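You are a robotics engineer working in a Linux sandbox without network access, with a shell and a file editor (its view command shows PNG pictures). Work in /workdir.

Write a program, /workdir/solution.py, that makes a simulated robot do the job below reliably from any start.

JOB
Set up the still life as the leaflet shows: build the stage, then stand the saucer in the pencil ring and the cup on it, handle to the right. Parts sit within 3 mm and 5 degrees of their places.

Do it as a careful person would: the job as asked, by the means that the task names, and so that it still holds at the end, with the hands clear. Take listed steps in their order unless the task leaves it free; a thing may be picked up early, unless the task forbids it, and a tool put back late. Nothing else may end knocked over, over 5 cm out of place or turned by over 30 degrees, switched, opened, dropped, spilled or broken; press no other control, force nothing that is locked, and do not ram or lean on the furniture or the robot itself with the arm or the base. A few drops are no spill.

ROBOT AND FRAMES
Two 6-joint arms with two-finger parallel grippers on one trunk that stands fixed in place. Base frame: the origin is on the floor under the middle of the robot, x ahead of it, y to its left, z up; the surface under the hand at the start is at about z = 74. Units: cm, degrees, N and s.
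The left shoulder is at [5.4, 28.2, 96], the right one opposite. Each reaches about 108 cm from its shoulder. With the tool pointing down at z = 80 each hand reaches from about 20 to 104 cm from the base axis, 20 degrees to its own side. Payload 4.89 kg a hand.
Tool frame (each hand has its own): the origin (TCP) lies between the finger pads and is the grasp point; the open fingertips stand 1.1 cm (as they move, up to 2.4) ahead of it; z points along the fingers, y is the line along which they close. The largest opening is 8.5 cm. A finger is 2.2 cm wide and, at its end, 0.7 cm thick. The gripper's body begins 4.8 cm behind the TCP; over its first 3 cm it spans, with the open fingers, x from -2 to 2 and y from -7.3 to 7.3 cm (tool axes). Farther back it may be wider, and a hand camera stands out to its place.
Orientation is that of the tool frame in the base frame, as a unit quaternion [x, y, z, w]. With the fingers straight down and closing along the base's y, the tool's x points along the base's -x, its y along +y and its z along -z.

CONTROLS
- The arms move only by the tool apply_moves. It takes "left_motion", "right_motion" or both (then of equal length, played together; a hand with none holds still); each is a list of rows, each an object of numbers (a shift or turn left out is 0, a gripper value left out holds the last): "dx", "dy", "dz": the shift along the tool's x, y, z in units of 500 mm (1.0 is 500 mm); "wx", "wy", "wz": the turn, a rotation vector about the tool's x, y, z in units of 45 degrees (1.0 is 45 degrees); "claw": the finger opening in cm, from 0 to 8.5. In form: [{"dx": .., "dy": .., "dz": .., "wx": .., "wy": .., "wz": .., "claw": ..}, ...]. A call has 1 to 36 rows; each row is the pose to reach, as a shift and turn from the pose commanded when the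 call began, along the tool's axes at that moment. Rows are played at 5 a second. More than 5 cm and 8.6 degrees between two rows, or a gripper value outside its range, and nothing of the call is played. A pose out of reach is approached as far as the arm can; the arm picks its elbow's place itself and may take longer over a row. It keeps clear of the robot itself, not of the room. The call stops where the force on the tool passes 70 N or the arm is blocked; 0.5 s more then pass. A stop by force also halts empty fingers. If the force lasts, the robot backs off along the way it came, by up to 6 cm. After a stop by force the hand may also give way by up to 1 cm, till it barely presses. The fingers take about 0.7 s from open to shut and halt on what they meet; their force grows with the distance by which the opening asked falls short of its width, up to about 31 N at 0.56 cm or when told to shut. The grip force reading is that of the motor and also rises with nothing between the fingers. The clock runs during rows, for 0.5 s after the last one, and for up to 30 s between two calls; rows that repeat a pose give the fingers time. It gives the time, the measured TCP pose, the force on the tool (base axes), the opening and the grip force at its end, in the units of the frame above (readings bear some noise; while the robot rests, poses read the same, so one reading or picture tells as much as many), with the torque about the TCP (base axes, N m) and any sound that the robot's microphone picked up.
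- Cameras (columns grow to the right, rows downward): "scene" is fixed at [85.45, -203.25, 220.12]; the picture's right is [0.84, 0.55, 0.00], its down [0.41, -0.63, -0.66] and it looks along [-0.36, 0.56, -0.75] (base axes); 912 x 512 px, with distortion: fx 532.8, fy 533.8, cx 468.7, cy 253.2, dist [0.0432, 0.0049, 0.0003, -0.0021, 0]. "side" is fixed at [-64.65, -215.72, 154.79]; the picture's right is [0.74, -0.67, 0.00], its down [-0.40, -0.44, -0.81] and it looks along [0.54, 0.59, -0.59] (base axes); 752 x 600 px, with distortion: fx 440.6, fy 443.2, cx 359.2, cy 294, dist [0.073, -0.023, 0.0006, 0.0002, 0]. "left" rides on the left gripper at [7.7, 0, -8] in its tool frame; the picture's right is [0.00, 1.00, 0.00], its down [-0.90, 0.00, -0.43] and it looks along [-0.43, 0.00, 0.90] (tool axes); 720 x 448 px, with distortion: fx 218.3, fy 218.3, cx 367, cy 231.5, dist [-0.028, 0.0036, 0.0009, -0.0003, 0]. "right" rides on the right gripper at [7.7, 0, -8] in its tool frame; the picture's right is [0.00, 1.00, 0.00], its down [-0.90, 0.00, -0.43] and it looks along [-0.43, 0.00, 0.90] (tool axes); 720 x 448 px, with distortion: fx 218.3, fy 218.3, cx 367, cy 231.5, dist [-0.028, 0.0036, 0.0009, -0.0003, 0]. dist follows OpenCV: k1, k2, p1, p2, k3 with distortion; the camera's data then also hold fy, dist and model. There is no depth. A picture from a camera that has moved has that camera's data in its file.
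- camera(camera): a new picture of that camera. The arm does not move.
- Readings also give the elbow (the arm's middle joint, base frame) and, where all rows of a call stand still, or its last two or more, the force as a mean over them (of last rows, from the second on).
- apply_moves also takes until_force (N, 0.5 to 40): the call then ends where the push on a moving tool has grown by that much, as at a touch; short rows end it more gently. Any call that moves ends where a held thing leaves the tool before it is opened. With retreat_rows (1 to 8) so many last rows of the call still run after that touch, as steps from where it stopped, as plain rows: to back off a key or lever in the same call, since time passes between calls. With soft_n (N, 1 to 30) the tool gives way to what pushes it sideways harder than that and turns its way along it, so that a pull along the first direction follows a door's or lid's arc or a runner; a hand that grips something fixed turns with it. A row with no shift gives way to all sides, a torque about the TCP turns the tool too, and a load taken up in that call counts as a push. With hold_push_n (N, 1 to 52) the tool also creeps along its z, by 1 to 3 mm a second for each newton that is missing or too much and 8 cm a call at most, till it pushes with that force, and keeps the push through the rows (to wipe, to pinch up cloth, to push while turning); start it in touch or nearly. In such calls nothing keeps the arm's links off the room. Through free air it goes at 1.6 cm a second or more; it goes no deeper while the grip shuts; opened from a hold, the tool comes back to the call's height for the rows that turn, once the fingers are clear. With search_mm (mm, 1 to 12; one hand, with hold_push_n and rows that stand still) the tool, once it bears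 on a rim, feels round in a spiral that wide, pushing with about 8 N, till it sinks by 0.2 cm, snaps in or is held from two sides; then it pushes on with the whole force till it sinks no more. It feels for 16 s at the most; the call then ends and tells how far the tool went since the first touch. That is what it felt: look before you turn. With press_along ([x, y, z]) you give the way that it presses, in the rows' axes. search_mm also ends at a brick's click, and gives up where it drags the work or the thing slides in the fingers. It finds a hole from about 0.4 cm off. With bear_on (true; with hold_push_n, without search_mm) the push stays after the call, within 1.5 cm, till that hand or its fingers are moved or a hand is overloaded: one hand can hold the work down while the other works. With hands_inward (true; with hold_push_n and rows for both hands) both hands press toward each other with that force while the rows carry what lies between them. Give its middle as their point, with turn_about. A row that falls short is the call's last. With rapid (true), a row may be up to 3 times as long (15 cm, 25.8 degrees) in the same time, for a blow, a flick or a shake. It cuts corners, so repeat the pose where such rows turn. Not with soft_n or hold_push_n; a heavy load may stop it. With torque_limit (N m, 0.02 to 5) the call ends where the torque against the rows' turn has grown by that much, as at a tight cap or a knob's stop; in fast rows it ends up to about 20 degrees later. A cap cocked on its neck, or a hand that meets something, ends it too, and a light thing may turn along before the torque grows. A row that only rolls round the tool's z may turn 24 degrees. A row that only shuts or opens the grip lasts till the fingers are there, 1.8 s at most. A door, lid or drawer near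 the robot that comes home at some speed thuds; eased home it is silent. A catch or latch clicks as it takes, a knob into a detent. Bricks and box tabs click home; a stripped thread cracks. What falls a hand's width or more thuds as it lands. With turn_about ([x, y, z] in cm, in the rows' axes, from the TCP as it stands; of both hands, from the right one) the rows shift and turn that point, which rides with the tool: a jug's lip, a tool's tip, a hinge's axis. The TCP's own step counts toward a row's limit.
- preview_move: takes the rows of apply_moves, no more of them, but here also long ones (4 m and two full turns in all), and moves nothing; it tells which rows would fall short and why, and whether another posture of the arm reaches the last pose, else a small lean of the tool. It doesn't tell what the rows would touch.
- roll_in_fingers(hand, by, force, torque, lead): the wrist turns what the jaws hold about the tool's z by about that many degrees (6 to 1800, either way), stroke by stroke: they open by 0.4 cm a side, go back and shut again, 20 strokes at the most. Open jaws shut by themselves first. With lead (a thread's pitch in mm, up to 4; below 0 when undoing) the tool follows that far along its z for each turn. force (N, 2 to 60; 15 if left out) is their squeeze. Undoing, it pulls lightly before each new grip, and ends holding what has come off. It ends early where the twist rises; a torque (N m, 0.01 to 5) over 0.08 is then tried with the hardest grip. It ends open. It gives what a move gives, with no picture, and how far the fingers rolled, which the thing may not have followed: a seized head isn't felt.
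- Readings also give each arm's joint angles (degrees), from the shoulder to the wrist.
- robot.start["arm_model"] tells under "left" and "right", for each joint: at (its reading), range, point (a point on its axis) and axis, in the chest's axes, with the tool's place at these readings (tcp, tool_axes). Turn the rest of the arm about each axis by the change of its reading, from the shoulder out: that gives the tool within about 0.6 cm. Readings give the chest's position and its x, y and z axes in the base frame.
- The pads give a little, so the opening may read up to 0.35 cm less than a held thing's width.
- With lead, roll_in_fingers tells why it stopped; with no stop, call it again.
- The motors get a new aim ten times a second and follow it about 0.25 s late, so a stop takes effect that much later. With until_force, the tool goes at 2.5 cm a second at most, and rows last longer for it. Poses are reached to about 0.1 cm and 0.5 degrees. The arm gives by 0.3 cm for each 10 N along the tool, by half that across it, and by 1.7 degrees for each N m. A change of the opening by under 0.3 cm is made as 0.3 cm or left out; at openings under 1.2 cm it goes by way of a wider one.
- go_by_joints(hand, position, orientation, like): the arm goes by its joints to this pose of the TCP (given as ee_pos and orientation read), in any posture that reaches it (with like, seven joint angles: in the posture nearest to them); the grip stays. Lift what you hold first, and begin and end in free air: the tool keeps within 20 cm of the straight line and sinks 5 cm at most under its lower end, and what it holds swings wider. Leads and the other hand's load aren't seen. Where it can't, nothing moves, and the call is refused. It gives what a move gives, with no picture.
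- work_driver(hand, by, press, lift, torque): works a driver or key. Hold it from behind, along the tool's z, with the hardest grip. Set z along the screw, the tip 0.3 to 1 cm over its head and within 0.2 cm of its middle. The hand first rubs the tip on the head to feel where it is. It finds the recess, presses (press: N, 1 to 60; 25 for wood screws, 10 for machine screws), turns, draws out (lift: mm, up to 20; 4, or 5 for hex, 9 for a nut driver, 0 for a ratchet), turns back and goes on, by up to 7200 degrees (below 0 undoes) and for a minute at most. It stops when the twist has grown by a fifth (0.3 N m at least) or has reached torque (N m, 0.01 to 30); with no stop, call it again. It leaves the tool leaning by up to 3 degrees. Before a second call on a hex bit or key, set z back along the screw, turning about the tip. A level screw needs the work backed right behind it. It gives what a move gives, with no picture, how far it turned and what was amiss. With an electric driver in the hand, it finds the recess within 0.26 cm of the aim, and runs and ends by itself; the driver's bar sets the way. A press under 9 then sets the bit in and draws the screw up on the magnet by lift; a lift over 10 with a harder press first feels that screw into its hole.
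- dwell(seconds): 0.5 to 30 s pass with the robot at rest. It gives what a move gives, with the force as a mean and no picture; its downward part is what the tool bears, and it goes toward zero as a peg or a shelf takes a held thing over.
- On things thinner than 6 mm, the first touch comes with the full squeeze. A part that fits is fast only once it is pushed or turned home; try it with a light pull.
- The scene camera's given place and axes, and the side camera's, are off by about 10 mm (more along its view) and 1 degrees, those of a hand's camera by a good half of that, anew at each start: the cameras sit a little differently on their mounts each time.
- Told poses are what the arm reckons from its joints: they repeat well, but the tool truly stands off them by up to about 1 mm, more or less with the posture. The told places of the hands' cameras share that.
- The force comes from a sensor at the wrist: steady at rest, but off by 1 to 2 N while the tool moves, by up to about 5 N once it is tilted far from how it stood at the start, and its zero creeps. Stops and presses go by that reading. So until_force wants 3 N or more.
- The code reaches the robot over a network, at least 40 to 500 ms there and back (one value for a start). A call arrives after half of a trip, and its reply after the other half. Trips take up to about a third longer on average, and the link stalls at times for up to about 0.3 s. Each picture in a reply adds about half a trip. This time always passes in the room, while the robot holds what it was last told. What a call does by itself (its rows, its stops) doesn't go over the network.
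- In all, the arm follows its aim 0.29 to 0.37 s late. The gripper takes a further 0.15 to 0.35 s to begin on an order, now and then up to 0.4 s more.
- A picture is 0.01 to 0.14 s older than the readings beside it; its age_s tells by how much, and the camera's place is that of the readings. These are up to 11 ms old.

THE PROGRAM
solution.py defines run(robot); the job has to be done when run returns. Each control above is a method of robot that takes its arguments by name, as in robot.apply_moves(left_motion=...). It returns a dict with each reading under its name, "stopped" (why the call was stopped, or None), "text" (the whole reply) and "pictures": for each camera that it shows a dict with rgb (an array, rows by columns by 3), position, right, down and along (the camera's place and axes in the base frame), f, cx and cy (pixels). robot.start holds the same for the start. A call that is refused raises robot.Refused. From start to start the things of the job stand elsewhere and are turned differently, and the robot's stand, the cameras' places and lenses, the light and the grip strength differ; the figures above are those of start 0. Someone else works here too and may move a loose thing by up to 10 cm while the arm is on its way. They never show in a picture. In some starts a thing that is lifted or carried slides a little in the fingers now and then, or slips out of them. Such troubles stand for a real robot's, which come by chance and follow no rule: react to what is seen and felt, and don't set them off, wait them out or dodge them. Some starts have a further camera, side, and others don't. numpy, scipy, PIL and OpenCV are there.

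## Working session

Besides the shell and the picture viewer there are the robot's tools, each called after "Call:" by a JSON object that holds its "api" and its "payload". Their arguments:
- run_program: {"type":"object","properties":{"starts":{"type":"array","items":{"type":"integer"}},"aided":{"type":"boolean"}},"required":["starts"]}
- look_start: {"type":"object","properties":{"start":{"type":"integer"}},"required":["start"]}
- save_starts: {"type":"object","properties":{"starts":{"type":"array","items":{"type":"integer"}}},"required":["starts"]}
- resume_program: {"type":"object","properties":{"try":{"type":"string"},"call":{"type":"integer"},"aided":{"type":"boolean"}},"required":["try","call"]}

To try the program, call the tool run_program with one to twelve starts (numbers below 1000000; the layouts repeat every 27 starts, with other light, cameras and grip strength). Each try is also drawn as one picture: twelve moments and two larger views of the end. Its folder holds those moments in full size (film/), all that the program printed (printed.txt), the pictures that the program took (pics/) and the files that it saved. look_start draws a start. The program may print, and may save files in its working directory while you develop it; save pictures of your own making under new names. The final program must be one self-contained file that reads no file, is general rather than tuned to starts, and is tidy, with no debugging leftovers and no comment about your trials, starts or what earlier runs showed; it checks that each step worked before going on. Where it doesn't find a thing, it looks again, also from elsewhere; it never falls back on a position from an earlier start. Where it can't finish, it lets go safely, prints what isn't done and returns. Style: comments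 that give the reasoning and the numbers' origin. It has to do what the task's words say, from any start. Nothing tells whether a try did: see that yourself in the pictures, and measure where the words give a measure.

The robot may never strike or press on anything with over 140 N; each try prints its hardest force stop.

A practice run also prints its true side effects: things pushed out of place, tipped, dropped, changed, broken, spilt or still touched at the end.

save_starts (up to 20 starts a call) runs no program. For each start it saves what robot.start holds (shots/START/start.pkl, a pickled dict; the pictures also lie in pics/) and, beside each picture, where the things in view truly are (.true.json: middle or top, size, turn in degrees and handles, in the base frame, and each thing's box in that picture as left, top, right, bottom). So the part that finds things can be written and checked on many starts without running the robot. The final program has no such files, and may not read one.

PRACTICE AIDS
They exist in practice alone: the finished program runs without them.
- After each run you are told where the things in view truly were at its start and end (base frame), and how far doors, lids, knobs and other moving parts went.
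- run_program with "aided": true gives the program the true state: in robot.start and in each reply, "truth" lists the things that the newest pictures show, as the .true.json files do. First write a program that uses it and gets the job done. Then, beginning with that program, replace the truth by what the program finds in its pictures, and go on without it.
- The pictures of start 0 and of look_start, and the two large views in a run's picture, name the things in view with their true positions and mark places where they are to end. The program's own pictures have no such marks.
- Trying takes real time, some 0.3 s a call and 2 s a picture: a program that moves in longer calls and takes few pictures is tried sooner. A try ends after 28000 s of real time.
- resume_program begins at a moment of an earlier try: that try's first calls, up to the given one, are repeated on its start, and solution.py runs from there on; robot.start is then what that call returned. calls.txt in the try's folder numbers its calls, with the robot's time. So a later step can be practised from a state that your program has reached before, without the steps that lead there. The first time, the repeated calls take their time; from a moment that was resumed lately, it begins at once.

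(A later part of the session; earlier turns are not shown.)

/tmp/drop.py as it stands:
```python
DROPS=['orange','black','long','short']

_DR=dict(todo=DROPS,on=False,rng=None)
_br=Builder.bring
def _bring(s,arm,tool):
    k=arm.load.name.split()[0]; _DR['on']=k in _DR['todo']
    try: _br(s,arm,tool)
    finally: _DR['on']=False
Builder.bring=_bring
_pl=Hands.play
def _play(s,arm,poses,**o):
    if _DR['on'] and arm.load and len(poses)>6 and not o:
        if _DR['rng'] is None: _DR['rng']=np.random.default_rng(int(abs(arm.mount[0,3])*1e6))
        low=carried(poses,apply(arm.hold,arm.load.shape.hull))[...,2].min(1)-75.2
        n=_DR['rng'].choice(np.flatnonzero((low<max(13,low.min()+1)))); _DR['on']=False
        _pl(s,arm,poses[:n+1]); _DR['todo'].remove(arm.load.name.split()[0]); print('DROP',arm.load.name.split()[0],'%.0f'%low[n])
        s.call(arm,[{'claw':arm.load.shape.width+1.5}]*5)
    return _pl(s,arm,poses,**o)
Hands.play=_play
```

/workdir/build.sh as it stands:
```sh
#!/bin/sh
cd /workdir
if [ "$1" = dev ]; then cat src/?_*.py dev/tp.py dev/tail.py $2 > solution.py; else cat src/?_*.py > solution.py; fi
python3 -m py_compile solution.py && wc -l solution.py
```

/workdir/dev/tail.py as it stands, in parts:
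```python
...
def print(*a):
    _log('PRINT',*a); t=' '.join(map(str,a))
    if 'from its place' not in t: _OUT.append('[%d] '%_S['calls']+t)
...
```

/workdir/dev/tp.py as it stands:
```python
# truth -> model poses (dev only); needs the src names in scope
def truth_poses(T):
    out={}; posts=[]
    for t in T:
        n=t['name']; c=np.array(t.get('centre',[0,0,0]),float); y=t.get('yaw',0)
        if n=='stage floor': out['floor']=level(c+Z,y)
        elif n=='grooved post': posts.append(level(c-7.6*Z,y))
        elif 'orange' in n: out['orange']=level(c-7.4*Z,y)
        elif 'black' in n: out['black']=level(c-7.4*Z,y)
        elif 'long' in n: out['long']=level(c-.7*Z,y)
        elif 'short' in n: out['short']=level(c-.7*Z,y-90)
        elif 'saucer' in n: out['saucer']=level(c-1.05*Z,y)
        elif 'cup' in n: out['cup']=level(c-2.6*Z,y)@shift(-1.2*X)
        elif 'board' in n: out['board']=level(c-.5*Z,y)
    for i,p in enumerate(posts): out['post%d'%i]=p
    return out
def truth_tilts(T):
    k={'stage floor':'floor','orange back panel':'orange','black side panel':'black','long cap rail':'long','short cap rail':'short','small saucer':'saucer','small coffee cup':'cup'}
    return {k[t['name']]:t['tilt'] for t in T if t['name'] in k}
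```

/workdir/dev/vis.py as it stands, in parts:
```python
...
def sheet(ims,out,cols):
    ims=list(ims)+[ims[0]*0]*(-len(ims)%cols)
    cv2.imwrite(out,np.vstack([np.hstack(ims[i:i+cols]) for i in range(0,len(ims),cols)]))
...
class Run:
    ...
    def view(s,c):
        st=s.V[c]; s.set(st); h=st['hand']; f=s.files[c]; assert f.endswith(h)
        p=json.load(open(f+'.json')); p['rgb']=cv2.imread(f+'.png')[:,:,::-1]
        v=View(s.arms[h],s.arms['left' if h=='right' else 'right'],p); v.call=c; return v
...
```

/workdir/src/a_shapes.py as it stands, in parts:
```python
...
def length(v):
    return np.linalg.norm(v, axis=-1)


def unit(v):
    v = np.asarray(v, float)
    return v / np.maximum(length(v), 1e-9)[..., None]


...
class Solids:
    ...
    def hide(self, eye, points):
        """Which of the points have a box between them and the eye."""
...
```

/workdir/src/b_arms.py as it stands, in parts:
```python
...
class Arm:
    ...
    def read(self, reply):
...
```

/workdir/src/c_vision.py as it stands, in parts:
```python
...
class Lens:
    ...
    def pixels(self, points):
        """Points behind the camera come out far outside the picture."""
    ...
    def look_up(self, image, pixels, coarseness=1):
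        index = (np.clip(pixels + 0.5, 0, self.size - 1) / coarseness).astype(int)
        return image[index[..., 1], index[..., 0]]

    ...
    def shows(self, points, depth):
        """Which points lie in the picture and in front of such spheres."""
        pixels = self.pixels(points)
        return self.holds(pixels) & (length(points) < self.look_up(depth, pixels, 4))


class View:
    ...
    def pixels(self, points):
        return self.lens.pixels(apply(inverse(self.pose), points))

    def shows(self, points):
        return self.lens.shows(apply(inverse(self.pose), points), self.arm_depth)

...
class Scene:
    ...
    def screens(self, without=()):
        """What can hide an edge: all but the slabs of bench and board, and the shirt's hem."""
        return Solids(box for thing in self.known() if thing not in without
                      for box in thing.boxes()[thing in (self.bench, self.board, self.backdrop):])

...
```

Call:
{"api": "run_program", "payload": {"starts": [111,112,113,114,115,116,117,118,119,120,121,122], "aided": true}}

```text
start 111: the program ran to its end; ended at 1053 s after 403 calls; force stops 0; side effects: none; picture: runs/031_start111/film.png
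truly, at the start (base frame, cm): stage floor middle [71.6, -1.5, 76.2], turned -177.0 degrees; grooved post middle [91.6, 39.6, 84.9], turned -91.0 degrees; grooved post middle [91.5, 32.6, 84.9], turned -91.0 degrees; grooved post middle [91.4, 25.6, 84.9], turned -91.0 degrees; orange back panel middle [93.3, -30.4, 82.6], turned -91.0 degrees; black side panel middle [76.3, 20.6, 82.6], turned -1.0 degrees; long cap rail middle [69.9, -33.4, 75.9], turned -5.0 degrees; short cap rail middle [76.1, 33.1, 75.9], turned -27.0 degrees; small saucer middle [72.0, -20.2, 76.2], turned -100.0 degrees; small coffee cup middle [70.3, -48.5, 76.1], turned -33.0 degrees
truly, at the end (base frame, cm): stage floor middle [74.5, 2.4, 76.2], turned -91.0 degrees; grooved post middle [82.1, -7.6, 84.9], turned -91.0 degrees; grooved post middle [82.6, 12.0, 84.9], turned -91.0 degrees; grooved post middle [67.0, 12.4, 84.9], turned -1.0 degrees; orange back panel middle [82.4, 2.2, 84.6], turned -91.0 degrees; black side panel middle [74.8, 12.2, 84.6], turned -1.0 degrees; long cap rail middle [82.4, 2.2, 92.9], turned -91.0 degrees; short cap rail middle [74.7, 12.3, 92.9], turned -91.0 degrees; small saucer middle [73.3, 1.9, 78.2], turned -94.0 degrees; small coffee cup middle [73.3, 0.8, 80.2], turned -91.0 degrees
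[333] restage cup
[336] trouble: the cup has been moved
[353] restage cup
[403] the still life is set up
calls 403 pics 103 cpu 69

start 112: the program ran to its end; ended at 851 s after 354 calls; force stops 0; side effects: none; picture: runs/031_start112/film.png
truly, at the start (base frame, cm): stage floor middle [86.6, 12.0, 76.2], turned 14.0 degrees; grooved post middle [91.8, 48.3, 84.9], turned -90.0 degrees; grooved post middle [91.8, 41.3, 84.9], turned -90.0 degrees; grooved post middle [91.8, 34.3, 84.9], turned -90.0 degrees; orange back panel middle [94.7, -21.7, 82.6], turned -90.0 degrees; black side panel middle [76.8, 29.0, 82.6], turned 0.0 degrees; long cap rail middle [87.4, -20.7, 75.9], turned -90.0 degrees; short cap rail middle [70.9, 42.5, 75.9], turned 144.0 degrees; small saucer middle [66.5, -9.6, 76.2], turned 178.0 degrees; small coffee cup middle [68.8, -26.5, 77.8], turned -148.0 degrees
truly, at the end (base frame, cm): stage floor middle [72.1, 11.3, 76.2], turned -90.0 degrees; grooved post middle [79.9, 1.4, 84.9], turned -90.0 degrees; grooved post middle [64.3, 21.1, 84.9], turned -90.0 degrees; grooved post middle [80.0, 21.1, 84.9], turned 180.0 degrees; orange back panel middle [80.0, 11.3, 84.6], turned -90.0 degrees; black side panel middle [72.2, 21.0, 84.6], turned 0.0 degrees; long cap rail middle [80.0, 11.2, 92.9], turned -90.0 degrees; short cap rail middle [72.1, 21.1, 92.9], turned -90.0 degrees; small saucer middle [70.9, 10.8, 78.2], turned 178.0 degrees; small coffee cup middle [71.0, 9.6, 80.2], turned -88.0 degrees
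[354] the still life is set up
calls 354 pics 91 cpu 54

start 113: the program ran to its end; ended at 861 s after 376 calls; force stops 0; side effects: none; picture: runs/031_start113/film.png
truly, at the start (base frame, cm): stage floor middle [75.6, 1.5, 76.2], turned -167.0 degrees; grooved post middle [90.8, 40.8, 84.9], turned -90.0 degrees; grooved post middle [90.9, 33.8, 84.9], turned -90.0 degrees; grooved post middle [90.9, 26.8, 84.9], turned -90.0 degrees; orange back panel middle [94.2, -29.2, 82.6], turned -90.0 degrees; black side panel middle [76.0, 21.4, 82.6], turned 0.0 degrees; long cap rail middle [85.8, -29.9, 75.9], turned -108.0 degrees; short cap rail middle [96.2, 27.1, 75.9], turned -10.0 degrees; small saucer middle [70.0, -20.9, 76.2], turned -118.0 degrees; small coffee cup middle [72.5, -40.2, 77.8], turned 139.0 degrees; still life work board middle [81.2, 1.7, 75.7], turned -90.0 degrees
truly, at the end (base frame, cm): stage floor middle [75.1, 3.7, 76.2], turned -90.0 degrees; grooved post middle [82.9, -6.1, 84.9], turned -90.0 degrees; grooved post middle [82.9, 13.5, 84.9], turned -89.0 degrees; grooved post middle [67.3, 13.5, 84.9], turned 0.0 degrees; orange back panel middle [83.0, 3.7, 84.6], turned -90.0 degrees; black side panel middle [75.1, 13.5, 84.6], turned 0.0 degrees; long cap rail middle [82.9, 3.7, 92.9], turned -90.0 degrees; short cap rail middle [75.0, 13.6, 92.9], turned -90.0 degrees; small saucer middle [73.9, 3.2, 78.2], turned -117.0 degrees; small coffee cup middle [73.9, 2.0, 80.2], turned -90.0 degrees
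[236] trouble: the long cap rail has been moved
[376] the still life is set up
calls 376 pics 103 cpu 60

start 114: the program ran to its end; ended at 950 s after 358 calls; force stops 0; side effects: none; picture: runs/031_start114/film.png
truly, at the start (base frame, cm): stage floor middle [80.7, 0.2, 76.2], turned -85.0 degrees; grooved post middle [86.9, 39.8, 84.9], turned -85.0 degrees; grooved post middle [87.5, 32.8, 84.9], turned -85.0 degrees; grooved post middle [88.1, 25.9, 84.9], turned -85.0 degrees; orange back panel middle [95.4, -29.7, 82.6], turned -85.0 degrees; black side panel middle [73.6, 19.4, 82.6], turned 5.0 degrees; long cap rail middle [88.1, -29.3, 75.9], turned -85.0 degrees; short cap rail middle [69.8, 29.4, 75.9], turned 44.0 degrees; small saucer middle [72.4, -19.8, 76.2], turned -179.0 degrees; small coffee cup middle [72.2, -33.9, 77.8], turned 120.0 degrees
truly, at the end (base frame, cm): stage floor middle [73.8, 2.6, 76.2], turned -84.0 degrees; grooved post middle [82.6, -6.4, 84.9], turned -84.0 degrees; grooved post middle [80.5, 13.2, 84.9], turned -84.0 degrees; grooved post middle [65.0, 11.5, 84.9], turned -84.0 degrees; orange back panel middle [81.6, 3.4, 84.6], turned -84.0 degrees; black side panel middle [72.7, 12.3, 84.6], turned 6.0 degrees; long cap rail middle [81.6, 3.4, 92.9], turned -84.0 degrees; short cap rail middle [72.7, 12.4, 92.9], turned -84.0 degrees; small saucer middle [72.6, 2.0, 78.2], turned 172.0 degrees; small coffee cup middle [72.7, 0.8, 80.2], turned -83.0 degrees
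[358] the still life is set up
calls 358 pics 95 cpu 53

start 115: the program ran to its end; ended at 1014 s after 366 calls; force stops 0; side effects: none; picture: runs/031_start115/film.png
truly, at the start (base frame, cm): stage floor middle [71.6, -5.8, 76.2], turned -7.0 degrees; grooved post middle [92.3, 37.5, 84.9], turned -90.0 degrees; grooved post middle [92.2, 30.5, 84.9], turned -90.0 degrees; grooved post middle [92.2, 23.5, 84.9], turned -90.0 degrees; orange back panel middle [94.6, -32.5, 82.6], turned -90.0 degrees; black side panel middle [77.2, 18.4, 82.6], turned 0.0 degrees; long cap rail middle [87.4, -31.4, 75.9], turned -90.0 degrees; short cap rail middle [69.4, 32.6, 75.9], turned 59.0 degrees; small saucer middle [74.9, -23.9, 76.2], turned -90.0 degrees; small coffee cup middle [68.5, -43.2, 77.8], turned -87.0 degrees
truly, at the end (base frame, cm): stage floor middle [76.6, 0.8, 76.2], turned -91.0 degrees; grooved post middle [68.9, 10.7, 84.9], turned -91.0 degrees; grooved post middle [84.5, 10.6, 84.9], turned -89.0 degrees; grooved post middle [84.3, -9.1, 84.9], turned 180.0 degrees; orange back panel middle [84.4, 0.7, 84.6], turned -91.0 degrees; black side panel middle [76.6, 10.6, 84.6], turned -1.0 degrees; long cap rail middle [84.3, 0.8, 92.9], turned -91.0 degrees; short cap rail middle [76.6, 10.7, 92.9], turned -91.0 degrees; small saucer middle [75.4, 0.3, 78.2], turned -102.0 degrees; small coffee cup middle [75.4, -0.8, 80.2], turned -91.0 degrees
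[366] the still life is set up
calls 366 pics 91 cpu 52

start 116: the program ran to its end; ended at 960 s after 393 calls; force stops 0; side effects: none; picture: runs/031_start116/film.png
truly, at the start (base frame, cm): stage floor middle [71.8, 7.0, 76.2], turned 166.0 degrees; grooved post middle [91.1, 40.1, 84.9], turned -89.0 degrees; grooved post middle [91.2, 33.1, 84.9], turned -89.0 degrees; grooved post middle [91.3, 26.1, 84.9], turned -89.0 degrees; orange back panel middle [94.8, -29.9, 82.6], turned -89.0 degrees; black side panel middle [76.3, 20.6, 82.6], turned 1.0 degrees; long cap rail middle [87.5, -29.0, 75.9], turned -89.0 degrees; short cap rail middle [98.7, 34.3, 75.3], turned 5.0 degrees; small saucer middle [76.5, -18.6, 76.2], turned -44.0 degrees; small coffee cup middle [70.2, -38.1, 77.8], turned -105.0 degrees
truly, at the end (base frame, cm): stage floor middle [75.0, 2.7, 76.2], turned -90.0 degrees; grooved post middle [82.9, -7.1, 84.9], turned -90.0 degrees; grooved post middle [82.8, 12.5, 84.9], turned -90.0 degrees; grooved post middle [67.2, 12.4, 84.9], turned 0.0 degrees; orange back panel middle [82.9, 2.7, 84.6], turned -90.0 degrees; black side panel middle [75.1, 12.4, 84.6], turned 0.0 degrees; long cap rail middle [82.9, 2.7, 92.9], turned -90.0 degrees; short cap rail middle [75.0, 12.5, 92.9], turned -90.0 degrees; small saucer middle [73.9, 2.2, 78.2], turned -49.0 degrees; small coffee cup middle [73.8, 1.0, 80.2], turned -93.0 degrees
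[281] restage short cap rail
[281] restage short cap rail
[281] nudge short cap rail
[393] the still life is set up
calls 393 pics 100 cpu 65

start 117: the program ran to its end; ended at 861 s after 370 calls; force stops 0; side effects: none; picture: runs/031_start117/film.png
truly, at the start (base frame, cm): stage floor middle [87.9, 6.9, 76.2], turned 78.0 degrees; grooved post middle [90.7, 41.4, 84.9], turned -90.0 degrees; grooved post middle [90.7, 34.4, 84.9], turned -90.0 degrees; grooved post middle [90.7, 27.4, 84.9], turned -90.0 degrees; orange back panel middle [93.5, -28.6, 82.6], turned -90.0 degrees; black side panel middle [75.7, 22.1, 82.6], turned 0.0 degrees; long cap rail middle [86.3, -27.6, 75.9], turned -90.0 degrees; short cap rail middle [73.4, 39.9, 75.9], turned -127.0 degrees; small saucer middle [73.8, -20.1, 76.2], turned -90.0 degrees; small coffee cup middle [69.8, -36.7, 77.8], turned -116.0 degrees
truly, at the end (base frame, cm): stage floor middle [74.6, 2.2, 76.2], turned -91.0 degrees; grooved post middle [66.9, 12.1, 84.9], turned -90.0 degrees; grooved post middle [82.5, 11.9, 84.9], turned -91.0 degrees; grooved post middle [82.3, -7.7, 84.9], turned 89.0 degrees; orange back panel middle [82.4, 2.0, 84.6], turned -91.0 degrees; black side panel middle [74.8, 12.0, 84.6], turned 0.0 degrees; long cap rail middle [82.4, 2.0, 92.9], turned -91.0 degrees; short cap rail middle [74.7, 12.0, 92.9], turned -91.0 degrees; small saucer middle [73.3, 1.7, 78.2], turned -80.0 degrees; small coffee cup middle [73.3, 0.5, 80.2], turned -92.0 degrees
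[370] the still life is set up
calls 370 pics 95 cpu 54

start 118: the program ran to its end; ended at 861 s after 345 calls; force stops 0; side effects: none; picture: runs/031_start118/film.png
truly, at the start (base frame, cm): stage floor middle [86.0, 4.9, 76.2], turned -87.0 degrees; grooved post middle [93.3, 44.4, 84.9], turned -87.0 degrees; grooved post middle [93.7, 37.4, 84.9], turned -87.0 degrees; grooved post middle [94.1, 30.4, 84.9], turned -87.0 degrees; orange back panel middle [100.0, -25.3, 82.6], turned -87.0 degrees; black side panel middle [79.4, 24.3, 82.6], turned 3.0 degrees; long cap rail middle [94.0, -32.0, 75.9], turned -75.0 degrees; short cap rail middle [69.9, 19.0, 75.9], turned 93.0 degrees; small saucer middle [81.4, -16.9, 76.2], turned 98.0 degrees; small coffee cup middle [80.7, -38.2, 77.8], turned -129.0 degrees; still life work board middle [85.5, 4.9, 75.7], turned -87.0 degrees
truly, at the end (base frame, cm): stage floor middle [76.6, 1.6, 76.2], turned -86.0 degrees; grooved post middle [85.1, -7.7, 84.9], turned -87.0 degrees; grooved post middle [68.2, 10.9, 84.9], turned -87.0 degrees; grooved post middle [83.8, 11.9, 84.9], turned -85.0 degrees; orange back panel middle [84.5, 2.1, 84.6], turned -86.0 degrees; black side panel middle [76.0, 11.3, 84.6], turned 4.0 degrees; long cap rail middle [84.4, 2.1, 92.9], turned -86.0 degrees; short cap rail middle [75.9, 11.4, 92.9], turned -86.0 degrees; small saucer middle [75.4, 1.0, 78.2], turned 108.0 degrees; small coffee cup middle [75.5, -0.2, 80.2], turned -87.0 degrees
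[345] the still life is set up
calls 345 pics 91 cpu 52

start 119: the program ran to its end; ended at 876 s after 392 calls; force stops 0; side effects: none; picture: runs/031_start119/film.png
truly, at the start (base frame, cm): stage floor middle [73.9, -4.1, 76.2], turned 31.0 degrees; grooved post middle [92.0, 35.0, 84.9], turned -90.0 degrees; grooved post middle [92.0, 28.0, 84.9], turned -90.0 degrees; grooved post middle [92.0, 21.0, 84.9], turned -90.0 degrees; orange back panel middle [94.7, -35.0, 82.6], turned -90.0 degrees; black side panel middle [77.0, 15.7, 82.6], turned 0.0 degrees; long cap rail middle [82.4, -31.4, 75.9], turned 89.0 degrees; short cap rail middle [83.8, 32.4, 75.9], turned -19.0 degrees; small saucer middle [71.4, -26.9, 76.2], turned 11.0 degrees; small coffee cup middle [78.2, -53.3, 76.1], turned -172.0 degrees
truly, at the end (base frame, cm): stage floor middle [77.2, -4.7, 76.2], turned -89.0 degrees; grooved post middle [69.3, 5.0, 84.9], turned -89.0 degrees; grooved post middle [84.9, 5.2, 84.9], turned -88.0 degrees; grooved post middle [85.1, -14.4, 84.9], turned -179.0 degrees; orange back panel middle [85.0, -4.6, 84.6], turned -90.0 degrees; black side panel middle [77.1, 5.1, 84.6], turned 0.0 degrees; long cap rail middle [85.0, -4.6, 92.9], turned -89.0 degrees; short cap rail middle [77.1, 5.2, 92.9], turned -89.0 degrees; small saucer middle [76.0, -5.2, 78.2], turned 15.0 degrees; small coffee cup middle [76.0, -6.4, 80.2], turned -88.0 degrees
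[347] restage cup
[392] the still life is set up
calls 392 pics 96 cpu 60

start 120: the program ran to its end; ended at 845 s after 357 calls; force stops 0; side effects: none; picture: runs/031_start120/film.png
truly, at the start (base frame, cm): stage floor middle [73.0, -6.1, 76.2], turned 98.0 degrees; grooved post middle [92.0, 35.0, 84.9], turned -90.0 degrees; grooved post middle [92.0, 28.0, 84.9], turned -90.0 degrees; grooved post middle [92.0, 21.0, 84.9], turned -90.0 degrees; orange back panel middle [94.8, -35.0, 82.6], turned -90.0 degrees; black side panel middle [77.0, 15.7, 82.6], turned 0.0 degrees; long cap rail middle [82.2, -31.8, 75.9], turned 98.0 degrees; short cap rail middle [73.2, 26.0, 75.9], turned 135.0 degrees; small saucer middle [65.0, -29.0, 75.9], turned 174.0 degrees; small coffee cup middle [68.5, -49.3, 76.3], turned 161.0 degrees; still life work board middle [82.0, -4.0, 75.7], turned -90.0 degrees
truly, at the end (base frame, cm): stage floor middle [76.4, -4.0, 76.2], turned -91.0 degrees; grooved post middle [68.7, 5.9, 84.9], turned -91.0 degrees; grooved post middle [84.3, 5.7, 84.9], turned -90.0 degrees; grooved post middle [84.1, -13.9, 84.9], turned 89.0 degrees; orange back panel middle [84.2, -4.1, 84.6], turned -90.0 degrees; black side panel middle [76.5, 5.8, 84.6], turned -1.0 degrees; long cap rail middle [84.2, -4.1, 92.9], turned -91.0 degrees; short cap rail middle [76.5, 5.9, 92.9], turned -91.0 degrees; small saucer middle [75.2, -4.4, 78.2], turned 36.0 degrees; small coffee cup middle [75.3, -5.6, 80.2], turned -89.0 degrees
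[357] the still life is set up
calls 357 pics 91 cpu 53

start 121: the program ran to its end; ended at 899 s after 387 calls; force stops 0; side effects: none; picture: runs/031_start121/film.png
truly, at the start (base frame, cm): stage floor middle [74.0, 2.6, 76.2], turned 74.0 degrees; grooved post middle [90.5, 42.8, 84.9], turned -92.0 degrees; grooved post middle [90.2, 35.8, 84.9], turned -92.0 degrees; grooved post middle [89.9, 28.8, 84.9], turned -92.0 degrees; orange back panel middle [90.2, -27.3, 82.6], turned -92.0 degrees; black side panel middle [74.6, 24.2, 82.6], turned -2.0 degrees; long cap rail middle [101.1, -33.1, 74.7], turned 84.0 degrees; short cap rail middle [85.1, 27.9, 75.9], turned 177.0 degrees; small saucer middle [76.0, -19.7, 76.2], turned 96.0 degrees; small coffee cup middle [69.7, -38.4, 77.8], turned -51.0 degrees; still life work board middle [78.8, 4.2, 75.7], turned -92.0 degrees
truly, at the end (base frame, cm): stage floor middle [75.2, 3.0, 76.2], turned -94.0 degrees; grooved post middle [68.0, 13.2, 84.9], turned -94.0 degrees; grooved post middle [83.6, 12.2, 84.9], turned -94.0 degrees; grooved post middle [82.3, -7.4, 84.9], turned 86.0 degrees; orange back panel middle [83.0, 2.4, 84.6], turned -94.0 degrees; black side panel middle [75.8, 12.7, 84.6], turned -4.0 degrees; long cap rail middle [82.9, 2.4, 92.9], turned -94.0 degrees; short cap rail middle [75.8, 12.8, 92.9], turned -94.0 degrees; small saucer middle [74.0, 2.6, 78.2], turned 91.0 degrees; small coffee cup middle [73.8, 1.3, 80.2], turned -94.0 degrees
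[387] the still life is set up
calls 387 pics 104 cpu 61

start 122: the program ran to its end; ended at 956 s after 408 calls; force stops 0; side effects: none; picture: runs/031_start122/film.png
truly, at the start (base frame, cm): stage floor middle [74.8, -1.4, 76.2], turned 72.0 degrees; grooved post middle [88.7, 39.0, 84.9], turned -88.0 degrees; grooved post middle [88.9, 32.0, 84.9], turned -88.0 degrees; grooved post middle [89.1, 25.0, 84.9], turned -88.0 degrees; orange back panel middle [93.4, -30.9, 82.6], turned -88.0 degrees; black side panel middle [74.2, 19.3, 82.6], turned 2.0 degrees; long cap rail middle [101.9, -27.7, 74.7], turned -85.0 degrees; short cap rail middle [70.1, 31.8, 75.9], turned 125.0 degrees; small saucer middle [73.4, -23.0, 76.2], turned -88.0 degrees; small coffee cup middle [79.9, -47.8, 76.1], turned 4.0 degrees; still life work board middle [79.8, -0.3, 75.7], turned -88.0 degrees
truly, at the end (base frame, cm): stage floor middle [74.1, 1.2, 76.2], turned -89.0 degrees; grooved post middle [66.1, 10.9, 84.9], turned -89.0 degrees; grooved post middle [81.7, 11.2, 84.9], turned -88.0 degrees; grooved post middle [82.1, -8.4, 84.9], turned 91.0 degrees; orange back panel middle [82.0, 1.3, 84.6], turned -89.0 degrees; black side panel middle [73.9, 11.0, 84.6], turned 1.0 degrees; long cap rail middle [81.9, 1.4, 92.9], turned -89.0 degrees; short cap rail middle [73.8, 11.1, 92.9], turned -89.0 degrees; small saucer middle [72.9, 0.7, 78.2], turned -90.0 degrees; small coffee cup middle [72.9, -0.5, 80.2], turned -88.0 degrees
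[354] restage cup
[408] the still life is set up
calls 408 pics 99 cpu 64
```

```bash
cd /workdir; ls runs/031_start112 | head -20; ls runs | tail -3; python3 -c "
from PIL import Image
im=Image.open('runs/031_start112/film.png'); print(im.size)"
```

```text
calls.txt
dev.txt
film
film.png
log.pkl
pics
printed.txt
solution.py
031_start120
031_start121
031_start122
(1280, 1000)
```

View /workdir/runs/031_start112/film.png

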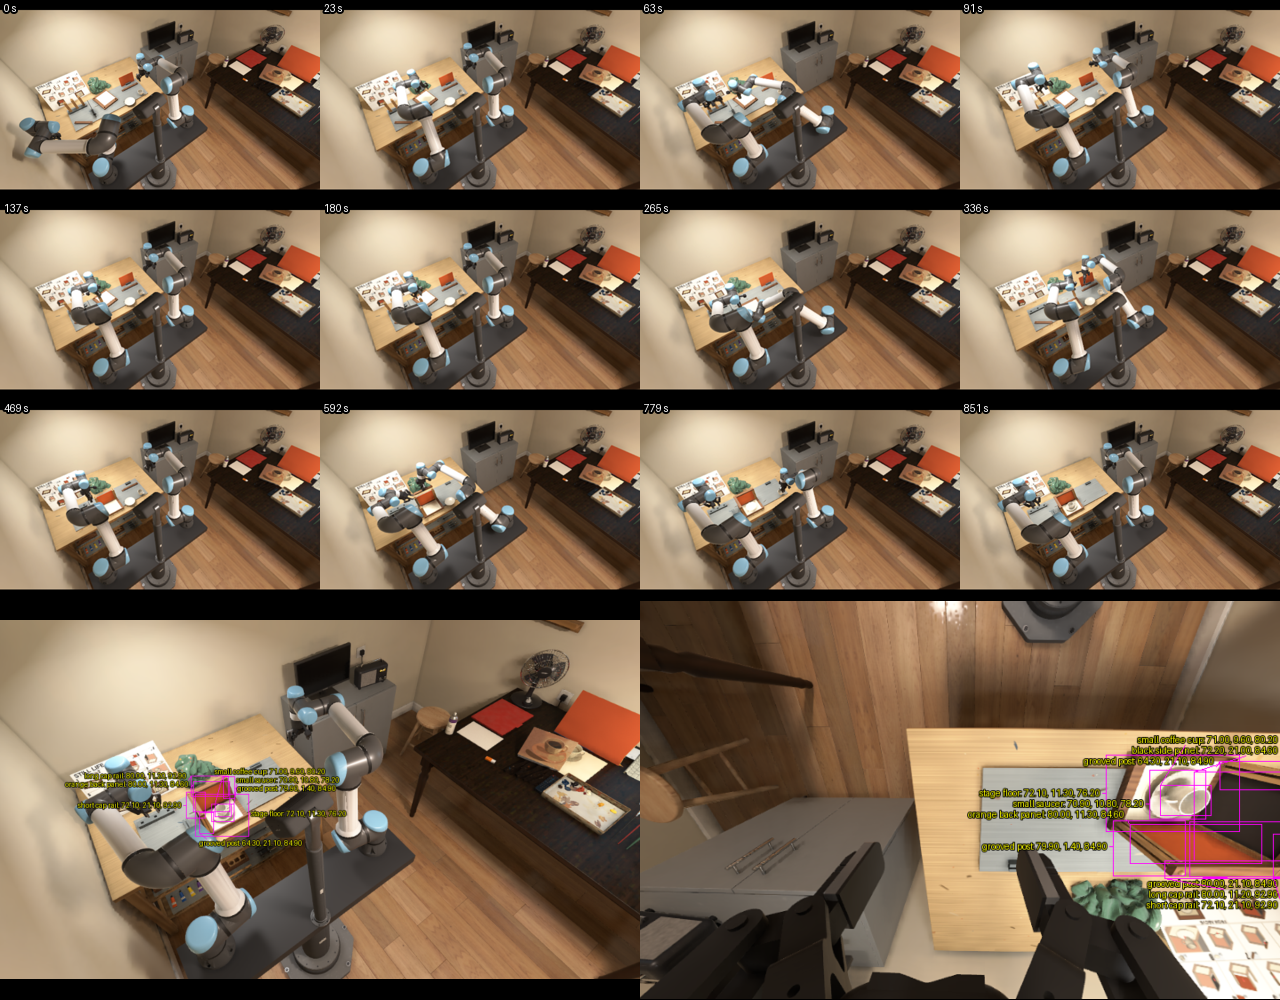

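```bash
cd /workdir; cat dev/drop.py; for r in 030_start103 030_start105 030_start107 030_start108; do grep -B4 "slipped out" runs/$r/dev.txt | grep -v PRINT | tail -3 | cut -c1-170; echo; done
```

```text
_DR=dict(todo=DROPS,on=False,rng=None)
_br=Builder.bring
def _bring(s,arm,tool):
    k=arm.load.name.split()[0]; _DR['on']=k in _DR['todo']
    try: _br(s,arm,tool)
    finally: _DR['on']=False
Builder.bring=_bring
_pl=Hands.play
def _play(s,arm,poses,**o):
    if _DR['on'] and arm.load and len(poses)>6 and not o:
        if _DR['rng'] is None: _DR['rng']=np.random.default_rng(int(abs(arm.mount[0,3])*1e6))
        low=carried(poses,apply(arm.hold,arm.load.shape.hull))[...,2].min(1)-75.2
        n=_DR['rng'].choice(np.flatnonzero((low<max(13,low.min()+1)))); _DR['on']=False
        _pl(s,arm,poses[:n+1]); _DR['todo'].remove(arm.load.name.split()[0]); print('DROP',arm.load.name.split()[0],'%.0f'%low[n])
        s.call(arm,[{'claw':arm.load.shape.width+1.5}]*5)
    return _pl(s,arm,poses,**o)
Hands.play=_play
[226 569]    r 9 {'until_force': 8} [ 87.89 -37.47  78.09] F [-0.3  0.7  0.4] T [-0.14 -0.03 -0.03] gap 3.46 
[227 571]    r 4 0 [ 87.89 -37.46  78.11] F [-0.1  1.1  0.9] T [-0.15  0.   -0.02] gap 2.42 
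[228 573]    r 9 {'until_force': 30} [ 87.94 -37.46  81.43] F [-0.2  0.5 -0.3] T [-0.09 -0.01 -0.06] gap 0.0 stopped in row 7 (right hand): the held thing left the tool;

[250 584]    r 4 0 [ 86.02 -29.82  78.19] F [-0.9 -1.4 -1.5] T [ 0.16 -0.11  0.06] gap 2.4 
[251 587]    r 9 {'until_force': 30} [ 86.03 -29.8   81.73] F [-0.1 -0.9 -2.1] T [0.07 0.   0.01] gap 2.4 
[252 589]    r 25  [ 85.55 -22.76  90.6 ] F [-0.4 -1.1 -1.1] T [ 0.14 -0.05  0.03] gap 0.0 stopped in row 8 (right hand): the held thing left the tool;

[333 843]    r 4 0 [ 79.13 -34.61  79.7 ] F [ 0.6  0.2 -1.7] T [0.   0.04 0.01] gap 6.07 
[334 846]    r 9 {'until_force': 30} [ 79.15 -34.58  83.2 ] F [-0.1  0.1 -3.3] T [ 0.03 -0.08 -0.01] gap 6.07 
[335 848]    r 5 {'until_force': 12} [ 79.12 -34.6   84.38] F [-0.4 -0.2 -0.9] T [ 0.05 -0.05  0.  ] gap 4.99 stopped in row 5 (right hand): the held thing left the tool;

[229 621] load#57 [228, 229] 0.59 black err [-0.1   0.04  0.16] [  6.4 -88.9   0.5]
[229 621] fit#58 [228, 229] [0.58 0.58] black err [-0.04  0.05  0.14] [  6.3 -89.3   0.5] floor err [-0.11  0.08  0.1 ] [-0.   0.   0.1]
[230 630]    l 36  [ 72.98  13.4  110.12] F [ 0.3 -0.2  0.1] T [ 0.07  0.   -0.04] gap 0.0 stopped in row 34 (left hand): the held thing left the tool;
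```

```bash
cd /workdir; (echo "DROPS=['post','saucer','cup']"; sed 's/low<max(13,/low<max(7,/' dev/drop.py) > /tmp/drop.py; ./build.sh dev /tmp/drop.py
```

```text
2692 solution.py
```

Call:
{"api": "run_program", "payload": {"starts": [123,124,125,126,127,128], "aided": true}}

```text
start 123: the program ran to its end; ended at 636 s after 214 calls; force stops 0; side effects: none; picture: runs/032_start123/film.png
truly, at the start (base frame, cm): stage floor middle [71.9, 4.9, 76.2], turned -85.0 degrees; grooved post middle [92.0, 40.0, 84.9], turned -90.0 degrees; grooved post middle [92.0, 33.0, 84.9], turned -90.0 degrees; grooved post middle [92.0, 26.0, 84.9], turned -90.0 degrees; orange back panel middle [94.7, -30.0, 82.6], turned -90.0 degrees; black side panel middle [77.0, 20.7, 82.6], turned 0.0 degrees; long cap rail middle [88.9, -31.3, 75.9], turned -88.0 degrees; short cap rail middle [75.7, 41.0, 75.9], turned 177.0 degrees; small saucer middle [75.0, -21.5, 76.2], turned -90.0 degrees; small coffee cup middle [74.3, -45.0, 76.6], turned -158.0 degrees
truly, at the end (base frame, cm): stage floor middle [71.9, 4.9, 76.2], turned -85.0 degrees; grooved post middle [92.0, 40.0, 84.9], turned -90.0 degrees; grooved post middle [92.0, 33.0, 84.9], turned -90.0 degrees; grooved post middle [91.2, 17.1, 76.4], turned -84.0 degrees; orange back panel middle [94.7, -30.0, 82.6], turned -90.0 degrees; black side panel middle [77.0, 20.7, 82.6], turned 0.0 degrees; long cap rail middle [88.9, -31.3, 75.9], turned -88.0 degrees; short cap rail middle [75.7, 41.0, 75.9], turned 177.0 degrees; small saucer middle [75.0, -21.5, 76.2], turned -90.0 degrees; small coffee cup middle [74.3, -45.0, 76.6], turned -158.0 degrees
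[54] DROP post 9
[55] trouble: the post has slipped out of the fingers
[76] trouble: the post was not found
[95] trouble: the post is not where it was
[111] restage post
[111] restage post
[111] nudge post
[213] trouble: the post lies where the fingers cannot take it
[214] not in place: post, post, post, orange back panel, black side panel, long cap rail, short cap rail, saucer, cup
calls 214 pics 87 cpu 58

start 124: the program ran to its end; ended at 781 s after 253 calls; force stops 0; side effects: none; picture: runs/032_start124/film.png
truly, at the start (base frame, cm): stage floor middle [79.5, 2.2, 76.2], turned -168.0 degrees; grooved post middle [91.6, 42.2, 84.9], turned -86.0 degrees; grooved post middle [92.0, 35.3, 84.9], turned -86.0 degrees; grooved post middle [92.5, 28.3, 84.9], turned -86.0 degrees; orange back panel middle [99.1, -27.4, 82.6], turned -86.0 degrees; black side panel middle [77.9, 22.0, 82.6], turned 4.0 degrees; long cap rail middle [88.0, -39.7, 75.9], turned 104.0 degrees; short cap rail middle [80.4, 38.5, 75.9], turned -180.0 degrees; small saucer middle [78.8, -20.3, 76.2], turned -86.0 degrees; small coffee cup middle [73.7, -33.3, 77.8], turned 48.0 degrees
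truly, at the end (base frame, cm): stage floor middle [79.5, 2.2, 76.2], turned -168.0 degrees; grooved post middle [91.6, 42.2, 84.9], turned -86.0 degrees; grooved post middle [92.0, 35.3, 84.9], turned -86.0 degrees; grooved post middle [92.0, 13.7, 76.4], turned -163.0 degrees; orange back panel middle [99.1, -27.4, 82.6], turned -86.0 degrees; black side panel middle [77.9, 22.0, 82.6], turned 4.0 degrees; long cap rail middle [88.0, -39.7, 75.9], turned 104.0 degrees; short cap rail middle [80.4, 38.5, 75.9], turned -180.0 degrees; small saucer middle [78.8, -20.3, 76.2], turned -86.0 degrees; small coffee cup middle [73.7, -33.3, 77.8], turned 48.0 degrees
[53] DROP post 8
[54] trouble: the post has slipped out of the fingers
[75] trouble: the post was not found
[97] trouble: the post was not found
[119] trouble: the post was not found
[141] trouble: the post was not found
[163] trouble: the post was not found
[251] trouble: the post was not found
[253] not in place: post, post, post, orange back panel, black side panel, long cap rail, short cap rail, saucer, cup
calls 253 pics 110 cpu 169

start 125: the program ran to its end; ended at 1185 s after 477 calls; force stops 0; side effects: none; picture: runs/032_start125/film.png
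truly, at the start (base frame, cm): stage floor middle [84.2, 2.8, 76.2], turned 140.0 degrees; grooved post middle [89.0, 38.9, 84.9], turned -87.0 degrees; grooved post middle [89.3, 31.9, 84.9], turned -87.0 degrees; grooved post middle [89.7, 25.0, 84.9], turned -87.0 degrees; orange back panel middle [94.9, -30.9, 82.6], turned -87.0 degrees; black side panel middle [74.9, 19.0, 82.6], turned 3.0 degrees; long cap rail middle [87.6, -30.2, 75.9], turned -87.0 degrees; short cap rail middle [77.1, 39.7, 75.9], turned 38.0 degrees; small saucer middle [66.0, -23.1, 76.2], turned -68.0 degrees; small coffee cup middle [80.7, -35.2, 77.8], turned 174.0 degrees
truly, at the end (base frame, cm): stage floor middle [75.2, 0.2, 76.2], turned -87.0 degrees; grooved post middle [67.0, 9.6, 84.9], turned -87.0 degrees; grooved post middle [82.5, 10.3, 84.9], turned -87.0 degrees; grooved post middle [83.4, -9.3, 84.9], turned 3.0 degrees; orange back panel middle [82.9, 0.5, 84.6], turned -87.0 degrees; black side panel middle [74.7, 9.9, 84.6], turned 2.0 degrees; long cap rail middle [83.0, 0.5, 92.9], turned -87.0 degrees; short cap rail middle [74.7, 10.0, 92.9], turned -87.0 degrees; small saucer middle [74.0, -0.4, 78.2], turned 162.0 degrees; small coffee cup middle [74.1, -1.6, 80.2], turned -87.0 degrees
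[56] DROP post 8
[57] trouble: the post has slipped out of the fingers
[292] trouble: the short cap rail has slipped out of the fingers
[351] DROP saucer 5
[352] trouble: the saucer has slipped out of the fingers
[413] DROP cup 6
[414] trouble: the cup has slipped out of the fingers
[431] restage cup
[477] the still life is set up
calls 477 pics 125 cpu 92

start 126: the program ran to its end; ended at 1331 s after 557 calls; force stops 0; side effects: none; picture: runs/032_start126/film.png
truly, at the start (base frame, cm): stage floor middle [78.8, 6.7, 76.2], turned 179.0 degrees; grooved post middle [92.1, 38.2, 84.9], turned -92.0 degrees; grooved post middle [91.8, 31.2, 84.9], turned -92.0 degrees; grooved post middle [91.6, 24.2, 84.9], turned -92.0 degrees; orange back panel middle [92.4, -31.9, 82.6], turned -92.0 degrees; black side panel middle [76.4, 19.5, 82.6], turned -2.0 degrees; long cap rail middle [85.2, -35.5, 75.9], turned -111.0 degrees; short cap rail middle [75.4, 33.2, 75.9], turned 153.0 degrees; small saucer middle [69.8, -19.6, 76.2], turned 138.0 degrees; small coffee cup middle [72.2, -37.7, 77.8], turned 4.0 degrees
truly, at the end (base frame, cm): stage floor middle [76.5, 1.4, 76.2], turned -93.0 degrees; grooved post middle [83.8, -8.8, 84.9], turned -92.0 degrees; grooved post middle [84.7, 10.9, 84.9], turned -93.0 degrees; grooved post middle [69.1, 11.5, 84.9], turned -2.0 degrees; orange back panel middle [84.3, 1.0, 84.6], turned -92.0 degrees; black side panel middle [77.0, 11.2, 84.6], turned -3.0 degrees; long cap rail middle [84.3, 1.0, 92.9], turned -92.0 degrees; short cap rail middle [76.9, 11.3, 92.9], turned -93.0 degrees; small saucer middle [75.3, 1.0, 78.2], turned 142.0 degrees; small coffee cup middle [75.1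, -0.3, 80.2], turned -94.0 degrees
[120] DROP post 8
[121] trouble: the post has slipped out of the fingers
[398] DROP saucer 6
[399] trouble: the saucer has slipped out of the fingers
[458] DROP cup 6
[459] trouble: the cup has slipped out of the fingers
[475] restage cup
[511] restage cup
[557] the still life is set up
calls 557 pics 153 cpu 105

start 127: the program ran to its end; ended at 1148 s after 464 calls; force stops 0; side effects: none; picture: runs/032_start127/film.png
truly, at the start (base frame, cm): stage floor middle [85.4, -1.7, 76.2], turned 20.0 degrees; grooved post middle [94.8, 35.0, 84.9], turned -95.0 degrees; grooved post middle [94.2, 28.0, 84.9], turned -95.0 degrees; grooved post middle [93.5, 21.0, 84.9], turned -95.0 degrees; orange back panel middle [91.2, -35.0, 82.6], turned -95.0 degrees; black side panel middle [78.1, 17.1, 82.6], turned -5.0 degrees; long cap rail middle [96.1, -31.7, 75.2], turned -95.0 degrees; short cap rail middle [76.3, 27.5, 75.9], turned -122.0 degrees; small saucer middle [70.7, -24.5, 76.2], turned 17.0 degrees; small coffee cup middle [77.5, -44.3, 77.8], turned -143.0 degrees
truly, at the end (base frame, cm): stage floor middle [76.8, -0.4, 76.2], turned -96.0 degrees; grooved post middle [70.1, 10.2, 84.9], turned -96.0 degrees; grooved post middle [85.6, 8.5, 84.9], turned -96.0 degrees; grooved post middle [83.5, -11.0, 84.9], turned 174.0 degrees; orange back panel middle [84.5, -1.2, 84.6], turned -96.0 degrees; black side panel middle [77.9, 9.3, 84.6], turned -6.0 degrees; long cap rail middle [84.6, -1.3, 92.9], turned -96.0 degrees; short cap rail middle [77.9, 9.4, 92.9], turned -96.0 degrees; small saucer middle [75.6, -0.7, 78.2], turned 14.0 degrees; small coffee cup middle [75.5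, -1.9, 80.2], turned -95.0 degrees
[101] DROP post 8
[102] trouble: the post has slipped out of the fingers
[250] restage long cap rail
[250] restage long cap rail
[250] nudge long cap rail
[263] restage long cap rail
[263] restage long cap rail
[415] trouble: the cup has slipped out of the fingers
[464] the still life is set up
calls 464 pics 119 cpu 83

start 128: the program ran to its end; ended at 1223 s after 469 calls; force stops 0; side effects: none; picture: runs/032_start128/film.png
truly, at the start (base frame, cm): stage floor middle [84.5, -0.5, 76.2], turned 179.0 degrees; grooved post middle [89.4, 35.5, 84.9], turned -89.0 degrees; grooved post middle [89.5, 28.5, 84.9], turned -89.0 degrees; grooved post middle [89.6, 21.5, 84.9], turned -89.0 degrees; orange back panel middle [93.2, -34.5, 82.6], turned -89.0 degrees; black side panel middle [74.7, 16.0, 82.6], turned 1.0 degrees; long cap rail middle [85.9, -33.6, 75.9], turned -89.0 degrees; short cap rail middle [78.9, 34.3, 75.9], turned 21.0 degrees; small saucer middle [73.3, -26.3, 76.2], turned -89.0 degrees; small coffee cup middle [74.5, -42.2, 77.8], turned 118.0 degrees; still life work board middle [80.0, -3.7, 75.7], turned -89.0 degrees
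truly, at the end (base frame, cm): stage floor middle [76.6, -4.3, 76.2], turned -90.0 degrees; grooved post middle [84.3, 5.5, 84.9], turned -89.0 degrees; grooved post middle [68.7, 5.4, 84.9], turned -89.0 degrees; grooved post middle [84.5, -14.1, 84.9], turned 0.0 degrees; orange back panel middle [84.4, -4.3, 84.6], turned -89.0 degrees; black side panel middle [76.5, 5.5, 84.6], turned 0.0 degrees; long cap rail middle [84.4, -4.3, 92.9], turned -90.0 degrees; short cap rail middle [76.4, 5.5, 92.9], turned -90.0 degrees; small saucer middle [75.4, -4.8, 78.2], turned -122.0 degrees; small coffee cup middle [75.4, -6.0, 80.2], turned -90.0 degrees
[75] DROP post 8
[76] trouble: the post has slipped out of the fingers
[334] DROP saucer 5
[335] trouble: the saucer has slipped out of the fingers
[403] DROP cup 6
[404] trouble: the cup has slipped out of the fingers
[420] restage cup
[469] the still life is set up
calls 469 pics 126 cpu 78
```

```bash
cd /workdir; ./build.sh >/dev/null; cat dev/near.py; grep -E "seek#.*post" runs/032_start123/dev.txt | head -9 | cut -c1-150;  grep -E "seek#.*post" runs/032_start124/dev.txt | head -4 | cut -c1-150
```

```text
# near.py name size RUN:call,call ... : crops round the true middle of a thing, with its mask
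exec(open('/workdir/dev/vis.py').read())
name=sys.argv[1]; size=int(sys.argv[2]); ims=[]
for a in sys.argv[3:]:
    r,cs=a.split(':'); R=Run(r)
    cs=list(map(int,cs.split(',')))
    c=[t['centre'] for k in cs for t in R.V[k]['truth'] if name in t['name']][0]
    print(r,c)
    for k in cs:
        v=R.view(k); p=v.pixels(np.array(c,float)); h=int(18*218/length(v.eye-c))
        im=np.clip(255*(v.rgb[:,:,::-1]/255)**.7,0,255).astype(np.uint8).copy()
        if os.environ.get('M'):
            m=v.masks[os.environ['M']]; im[m&widen(~m,1)]=(0,255,0)
        im=cv2.resize(cv2.getRectSubPix(im,(2*h,2*h),tuple(map(float,np.clip(p,0,[719,447])))),(size,size),interpolation=cv2.INTER_CUBIC)
        cv2.putText(im,f'{r[-3:]}:{k}',(3,14),0,.5,(255,255,0)); ims.append(im)
sheet(ims,'/tmp/v/a.png',min(len(ims),1440//size))
[64 169] seek#32 post [59, 60, 63, 64] 0.23 post0 err [-0.62 -6.62 -0.37] [-1.7  0.8  2.7]
[68 177] seek#34 post [67, 68] 0.13 post0 err [-28.04  -2.74   8.49] [ 4.4  4.  -1.8]
[72 192] seek#35 post [67, 68, 71, 72] 0.23 post0 err [-0.57 -6.52 -0.42] [-0.9  0.5  3.1]
[76 204] seek#36 post [67, 68, 71, 72, 75, 76] 0.2 post0 err [-0.73 -7.31  0.04] [-1.7  0.6  3.4]
[86 242] seek#39 post [81, 82, 85, 86] 0.23 post0 err [-0.63 -6.59 -0.4 ] [-0.9  0.6  3. ]
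[90 250] seek#41 post [89, 90] 0.25 post0 err [-27.6  -72.57   6.96] [-33.4  25.4  22.3]
[95 263] seek#43 post [93, 95] 0.5 post0 err [-1.59  0.41 -0.32] [ -4.6 -92.1   8.4]
[111 308] seek#47 post [107, 109, 111] 0.53 post0 err [-0.09  0.04 -0.05] [-10.1  89.4  -0.9]
[128 363] seek#51 post [123, 125, 128] 0.56 post0 err [-0.07  0.06 -0.08] [-9.3 89.6 -0. ]
[63 162] seek#32 post [58, 59, 62, 63] 0.23 post0 err [-0.39 -6.11  0.33] [-14.3  -0.4  -7.7]
[67 170] seek#34 post [66, 67] 0.16 post0 err [-0.72 -6.56  0.12] [-4.6 -4.5 -2.2]
[71 184] seek#35 post [66, 67, 70, 71] 0.23 post0 err [-0.35 -6.37  0.26] [-9.  -0.7 -8.1]
[75 197] seek#36 post [66, 67, 70, 71, 74, 75] 0.18 post0 err [-0.35 -6.68  0.23] [-5.6  0.  -7.6]
```

```bash
cd /workdir; cat > /tmp/t.py <<'EOF'
exec(open('/workdir/dev/vis.py').read())
ims=[]
for r,cs,c in (('032_start123',(59,63,109),[91.2,17.1,76.4]),('032_start124',(58,62,74),[92,13.7,76.4])):
    R=Run(r); c=np.array(c)
    for k in cs:
        v=R.view(k); p=v.pixels(c); h=int(20*218/length(v.eye-c))
        im=v.rgb[:,:,::-1].astype(np.uint8).copy(); m=np.dstack([v.masks['bench']*120,v.masks['pine']*255,v.masks['pine']*255]).astype(np.uint8)
        ims+=[cv2.resize(cv2.getRectSubPix(x,(2*h,2*h),tuple(map(float,p))),(235,235),interpolation=cv2.INTER_CUBIC) for x in (im,m)]
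sheet(ims,'/tmp/v/a.png',6)
EOF
python3 /tmp/t.py
```

```text
(no output)
```

View /tmp/v/a.png

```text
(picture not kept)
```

```bash
cd /workdir; cat > /tmp/t.py <<'EOF'
exec(open('/workdir/dev/vis.py').read())
def tones(v,px):
    r,g,b=cv2.split(np.log(cv2.GaussianBlur(v.rgb,(0,0),.6)+4)); T=np.dstack([r-g,g-b,g])-v.arm.grey
    u,w,l=v.lens.look_up(T,px).T; return np.c_[u+w,u-w,l]
for r in range(123,129):
    R=Run('032_start%d'%r); n=0
    for c,st in R.V.items():
        L=[t for t in st['truth'] if 'post' in t['name'] and t['centre'][2]<79]
        if not L: continue
        if n==0: print(r,c,L[0]['centre'],[i for i,F in enumerate(R.L['fits']) if F['bodies'][0][1] is None and 'post' in F['bodies'][0][0][0]][:4])
        n+=1
        if n>4: break
        P=[p for k,p in truth_poses(L).items()][0]; v=R.view(c)
        ax=P[:3,2]; side=unit(np.cross(ax,Z)); m=np.array(L[0]['centre'])
        pts=np.array([m+a*ax+s*.75*side+1.2*Z for a in np.linspace(-6,6,13) for s in(-1,1)])
        pts=pts[v.shows(pts)&~R.sc.screens(without=R.sc.posts).hide(v.eye,pts)]
        if len(pts)<8 or length(v.eye-m)>55: continue
        t=tones(v,v.pixels(pts)); b=tones(v,np.argwhere(v.masks['bench'])[::50,::-1].astype(float))
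        print('  ',c,'post',np.percentile(t,15,0),np.percentile(t,85,0),'bench',np.percentile(b,10,0),np.percentile(b,90,0))
EOF
python3 /tmp/t.py
```

```text
123 59 [91.2, 17.1, 76.4] [32, 34, 35, 36]
   59 post [-0.01 -0.06 -0.83] [0.72 0.01 0.06] bench [ 0.47 -0.14 -0.36] [ 0.59 -0.09 -0.  ]
   63 post [ 0.48 -0.1  -0.21] [ 0.64 -0.05  0.07] bench [ 0.47 -0.14 -0.27] [ 0.58 -0.08  0.04]
124 58 [92.0, 13.7, 76.4] [32, 34, 35, 36]
   58 post [ 0.39 -0.09 -0.14] [ 0.52 -0.07  0.04] bench [ 0.43 -0.12 -0.35] [ 0.55 -0.09  0.12]
   62 post [ 0.12 -0.11 -0.77] [0.53 0.01 0.15] bench [ 0.43 -0.12 -0.17] [ 0.52 -0.08  0.13]
```

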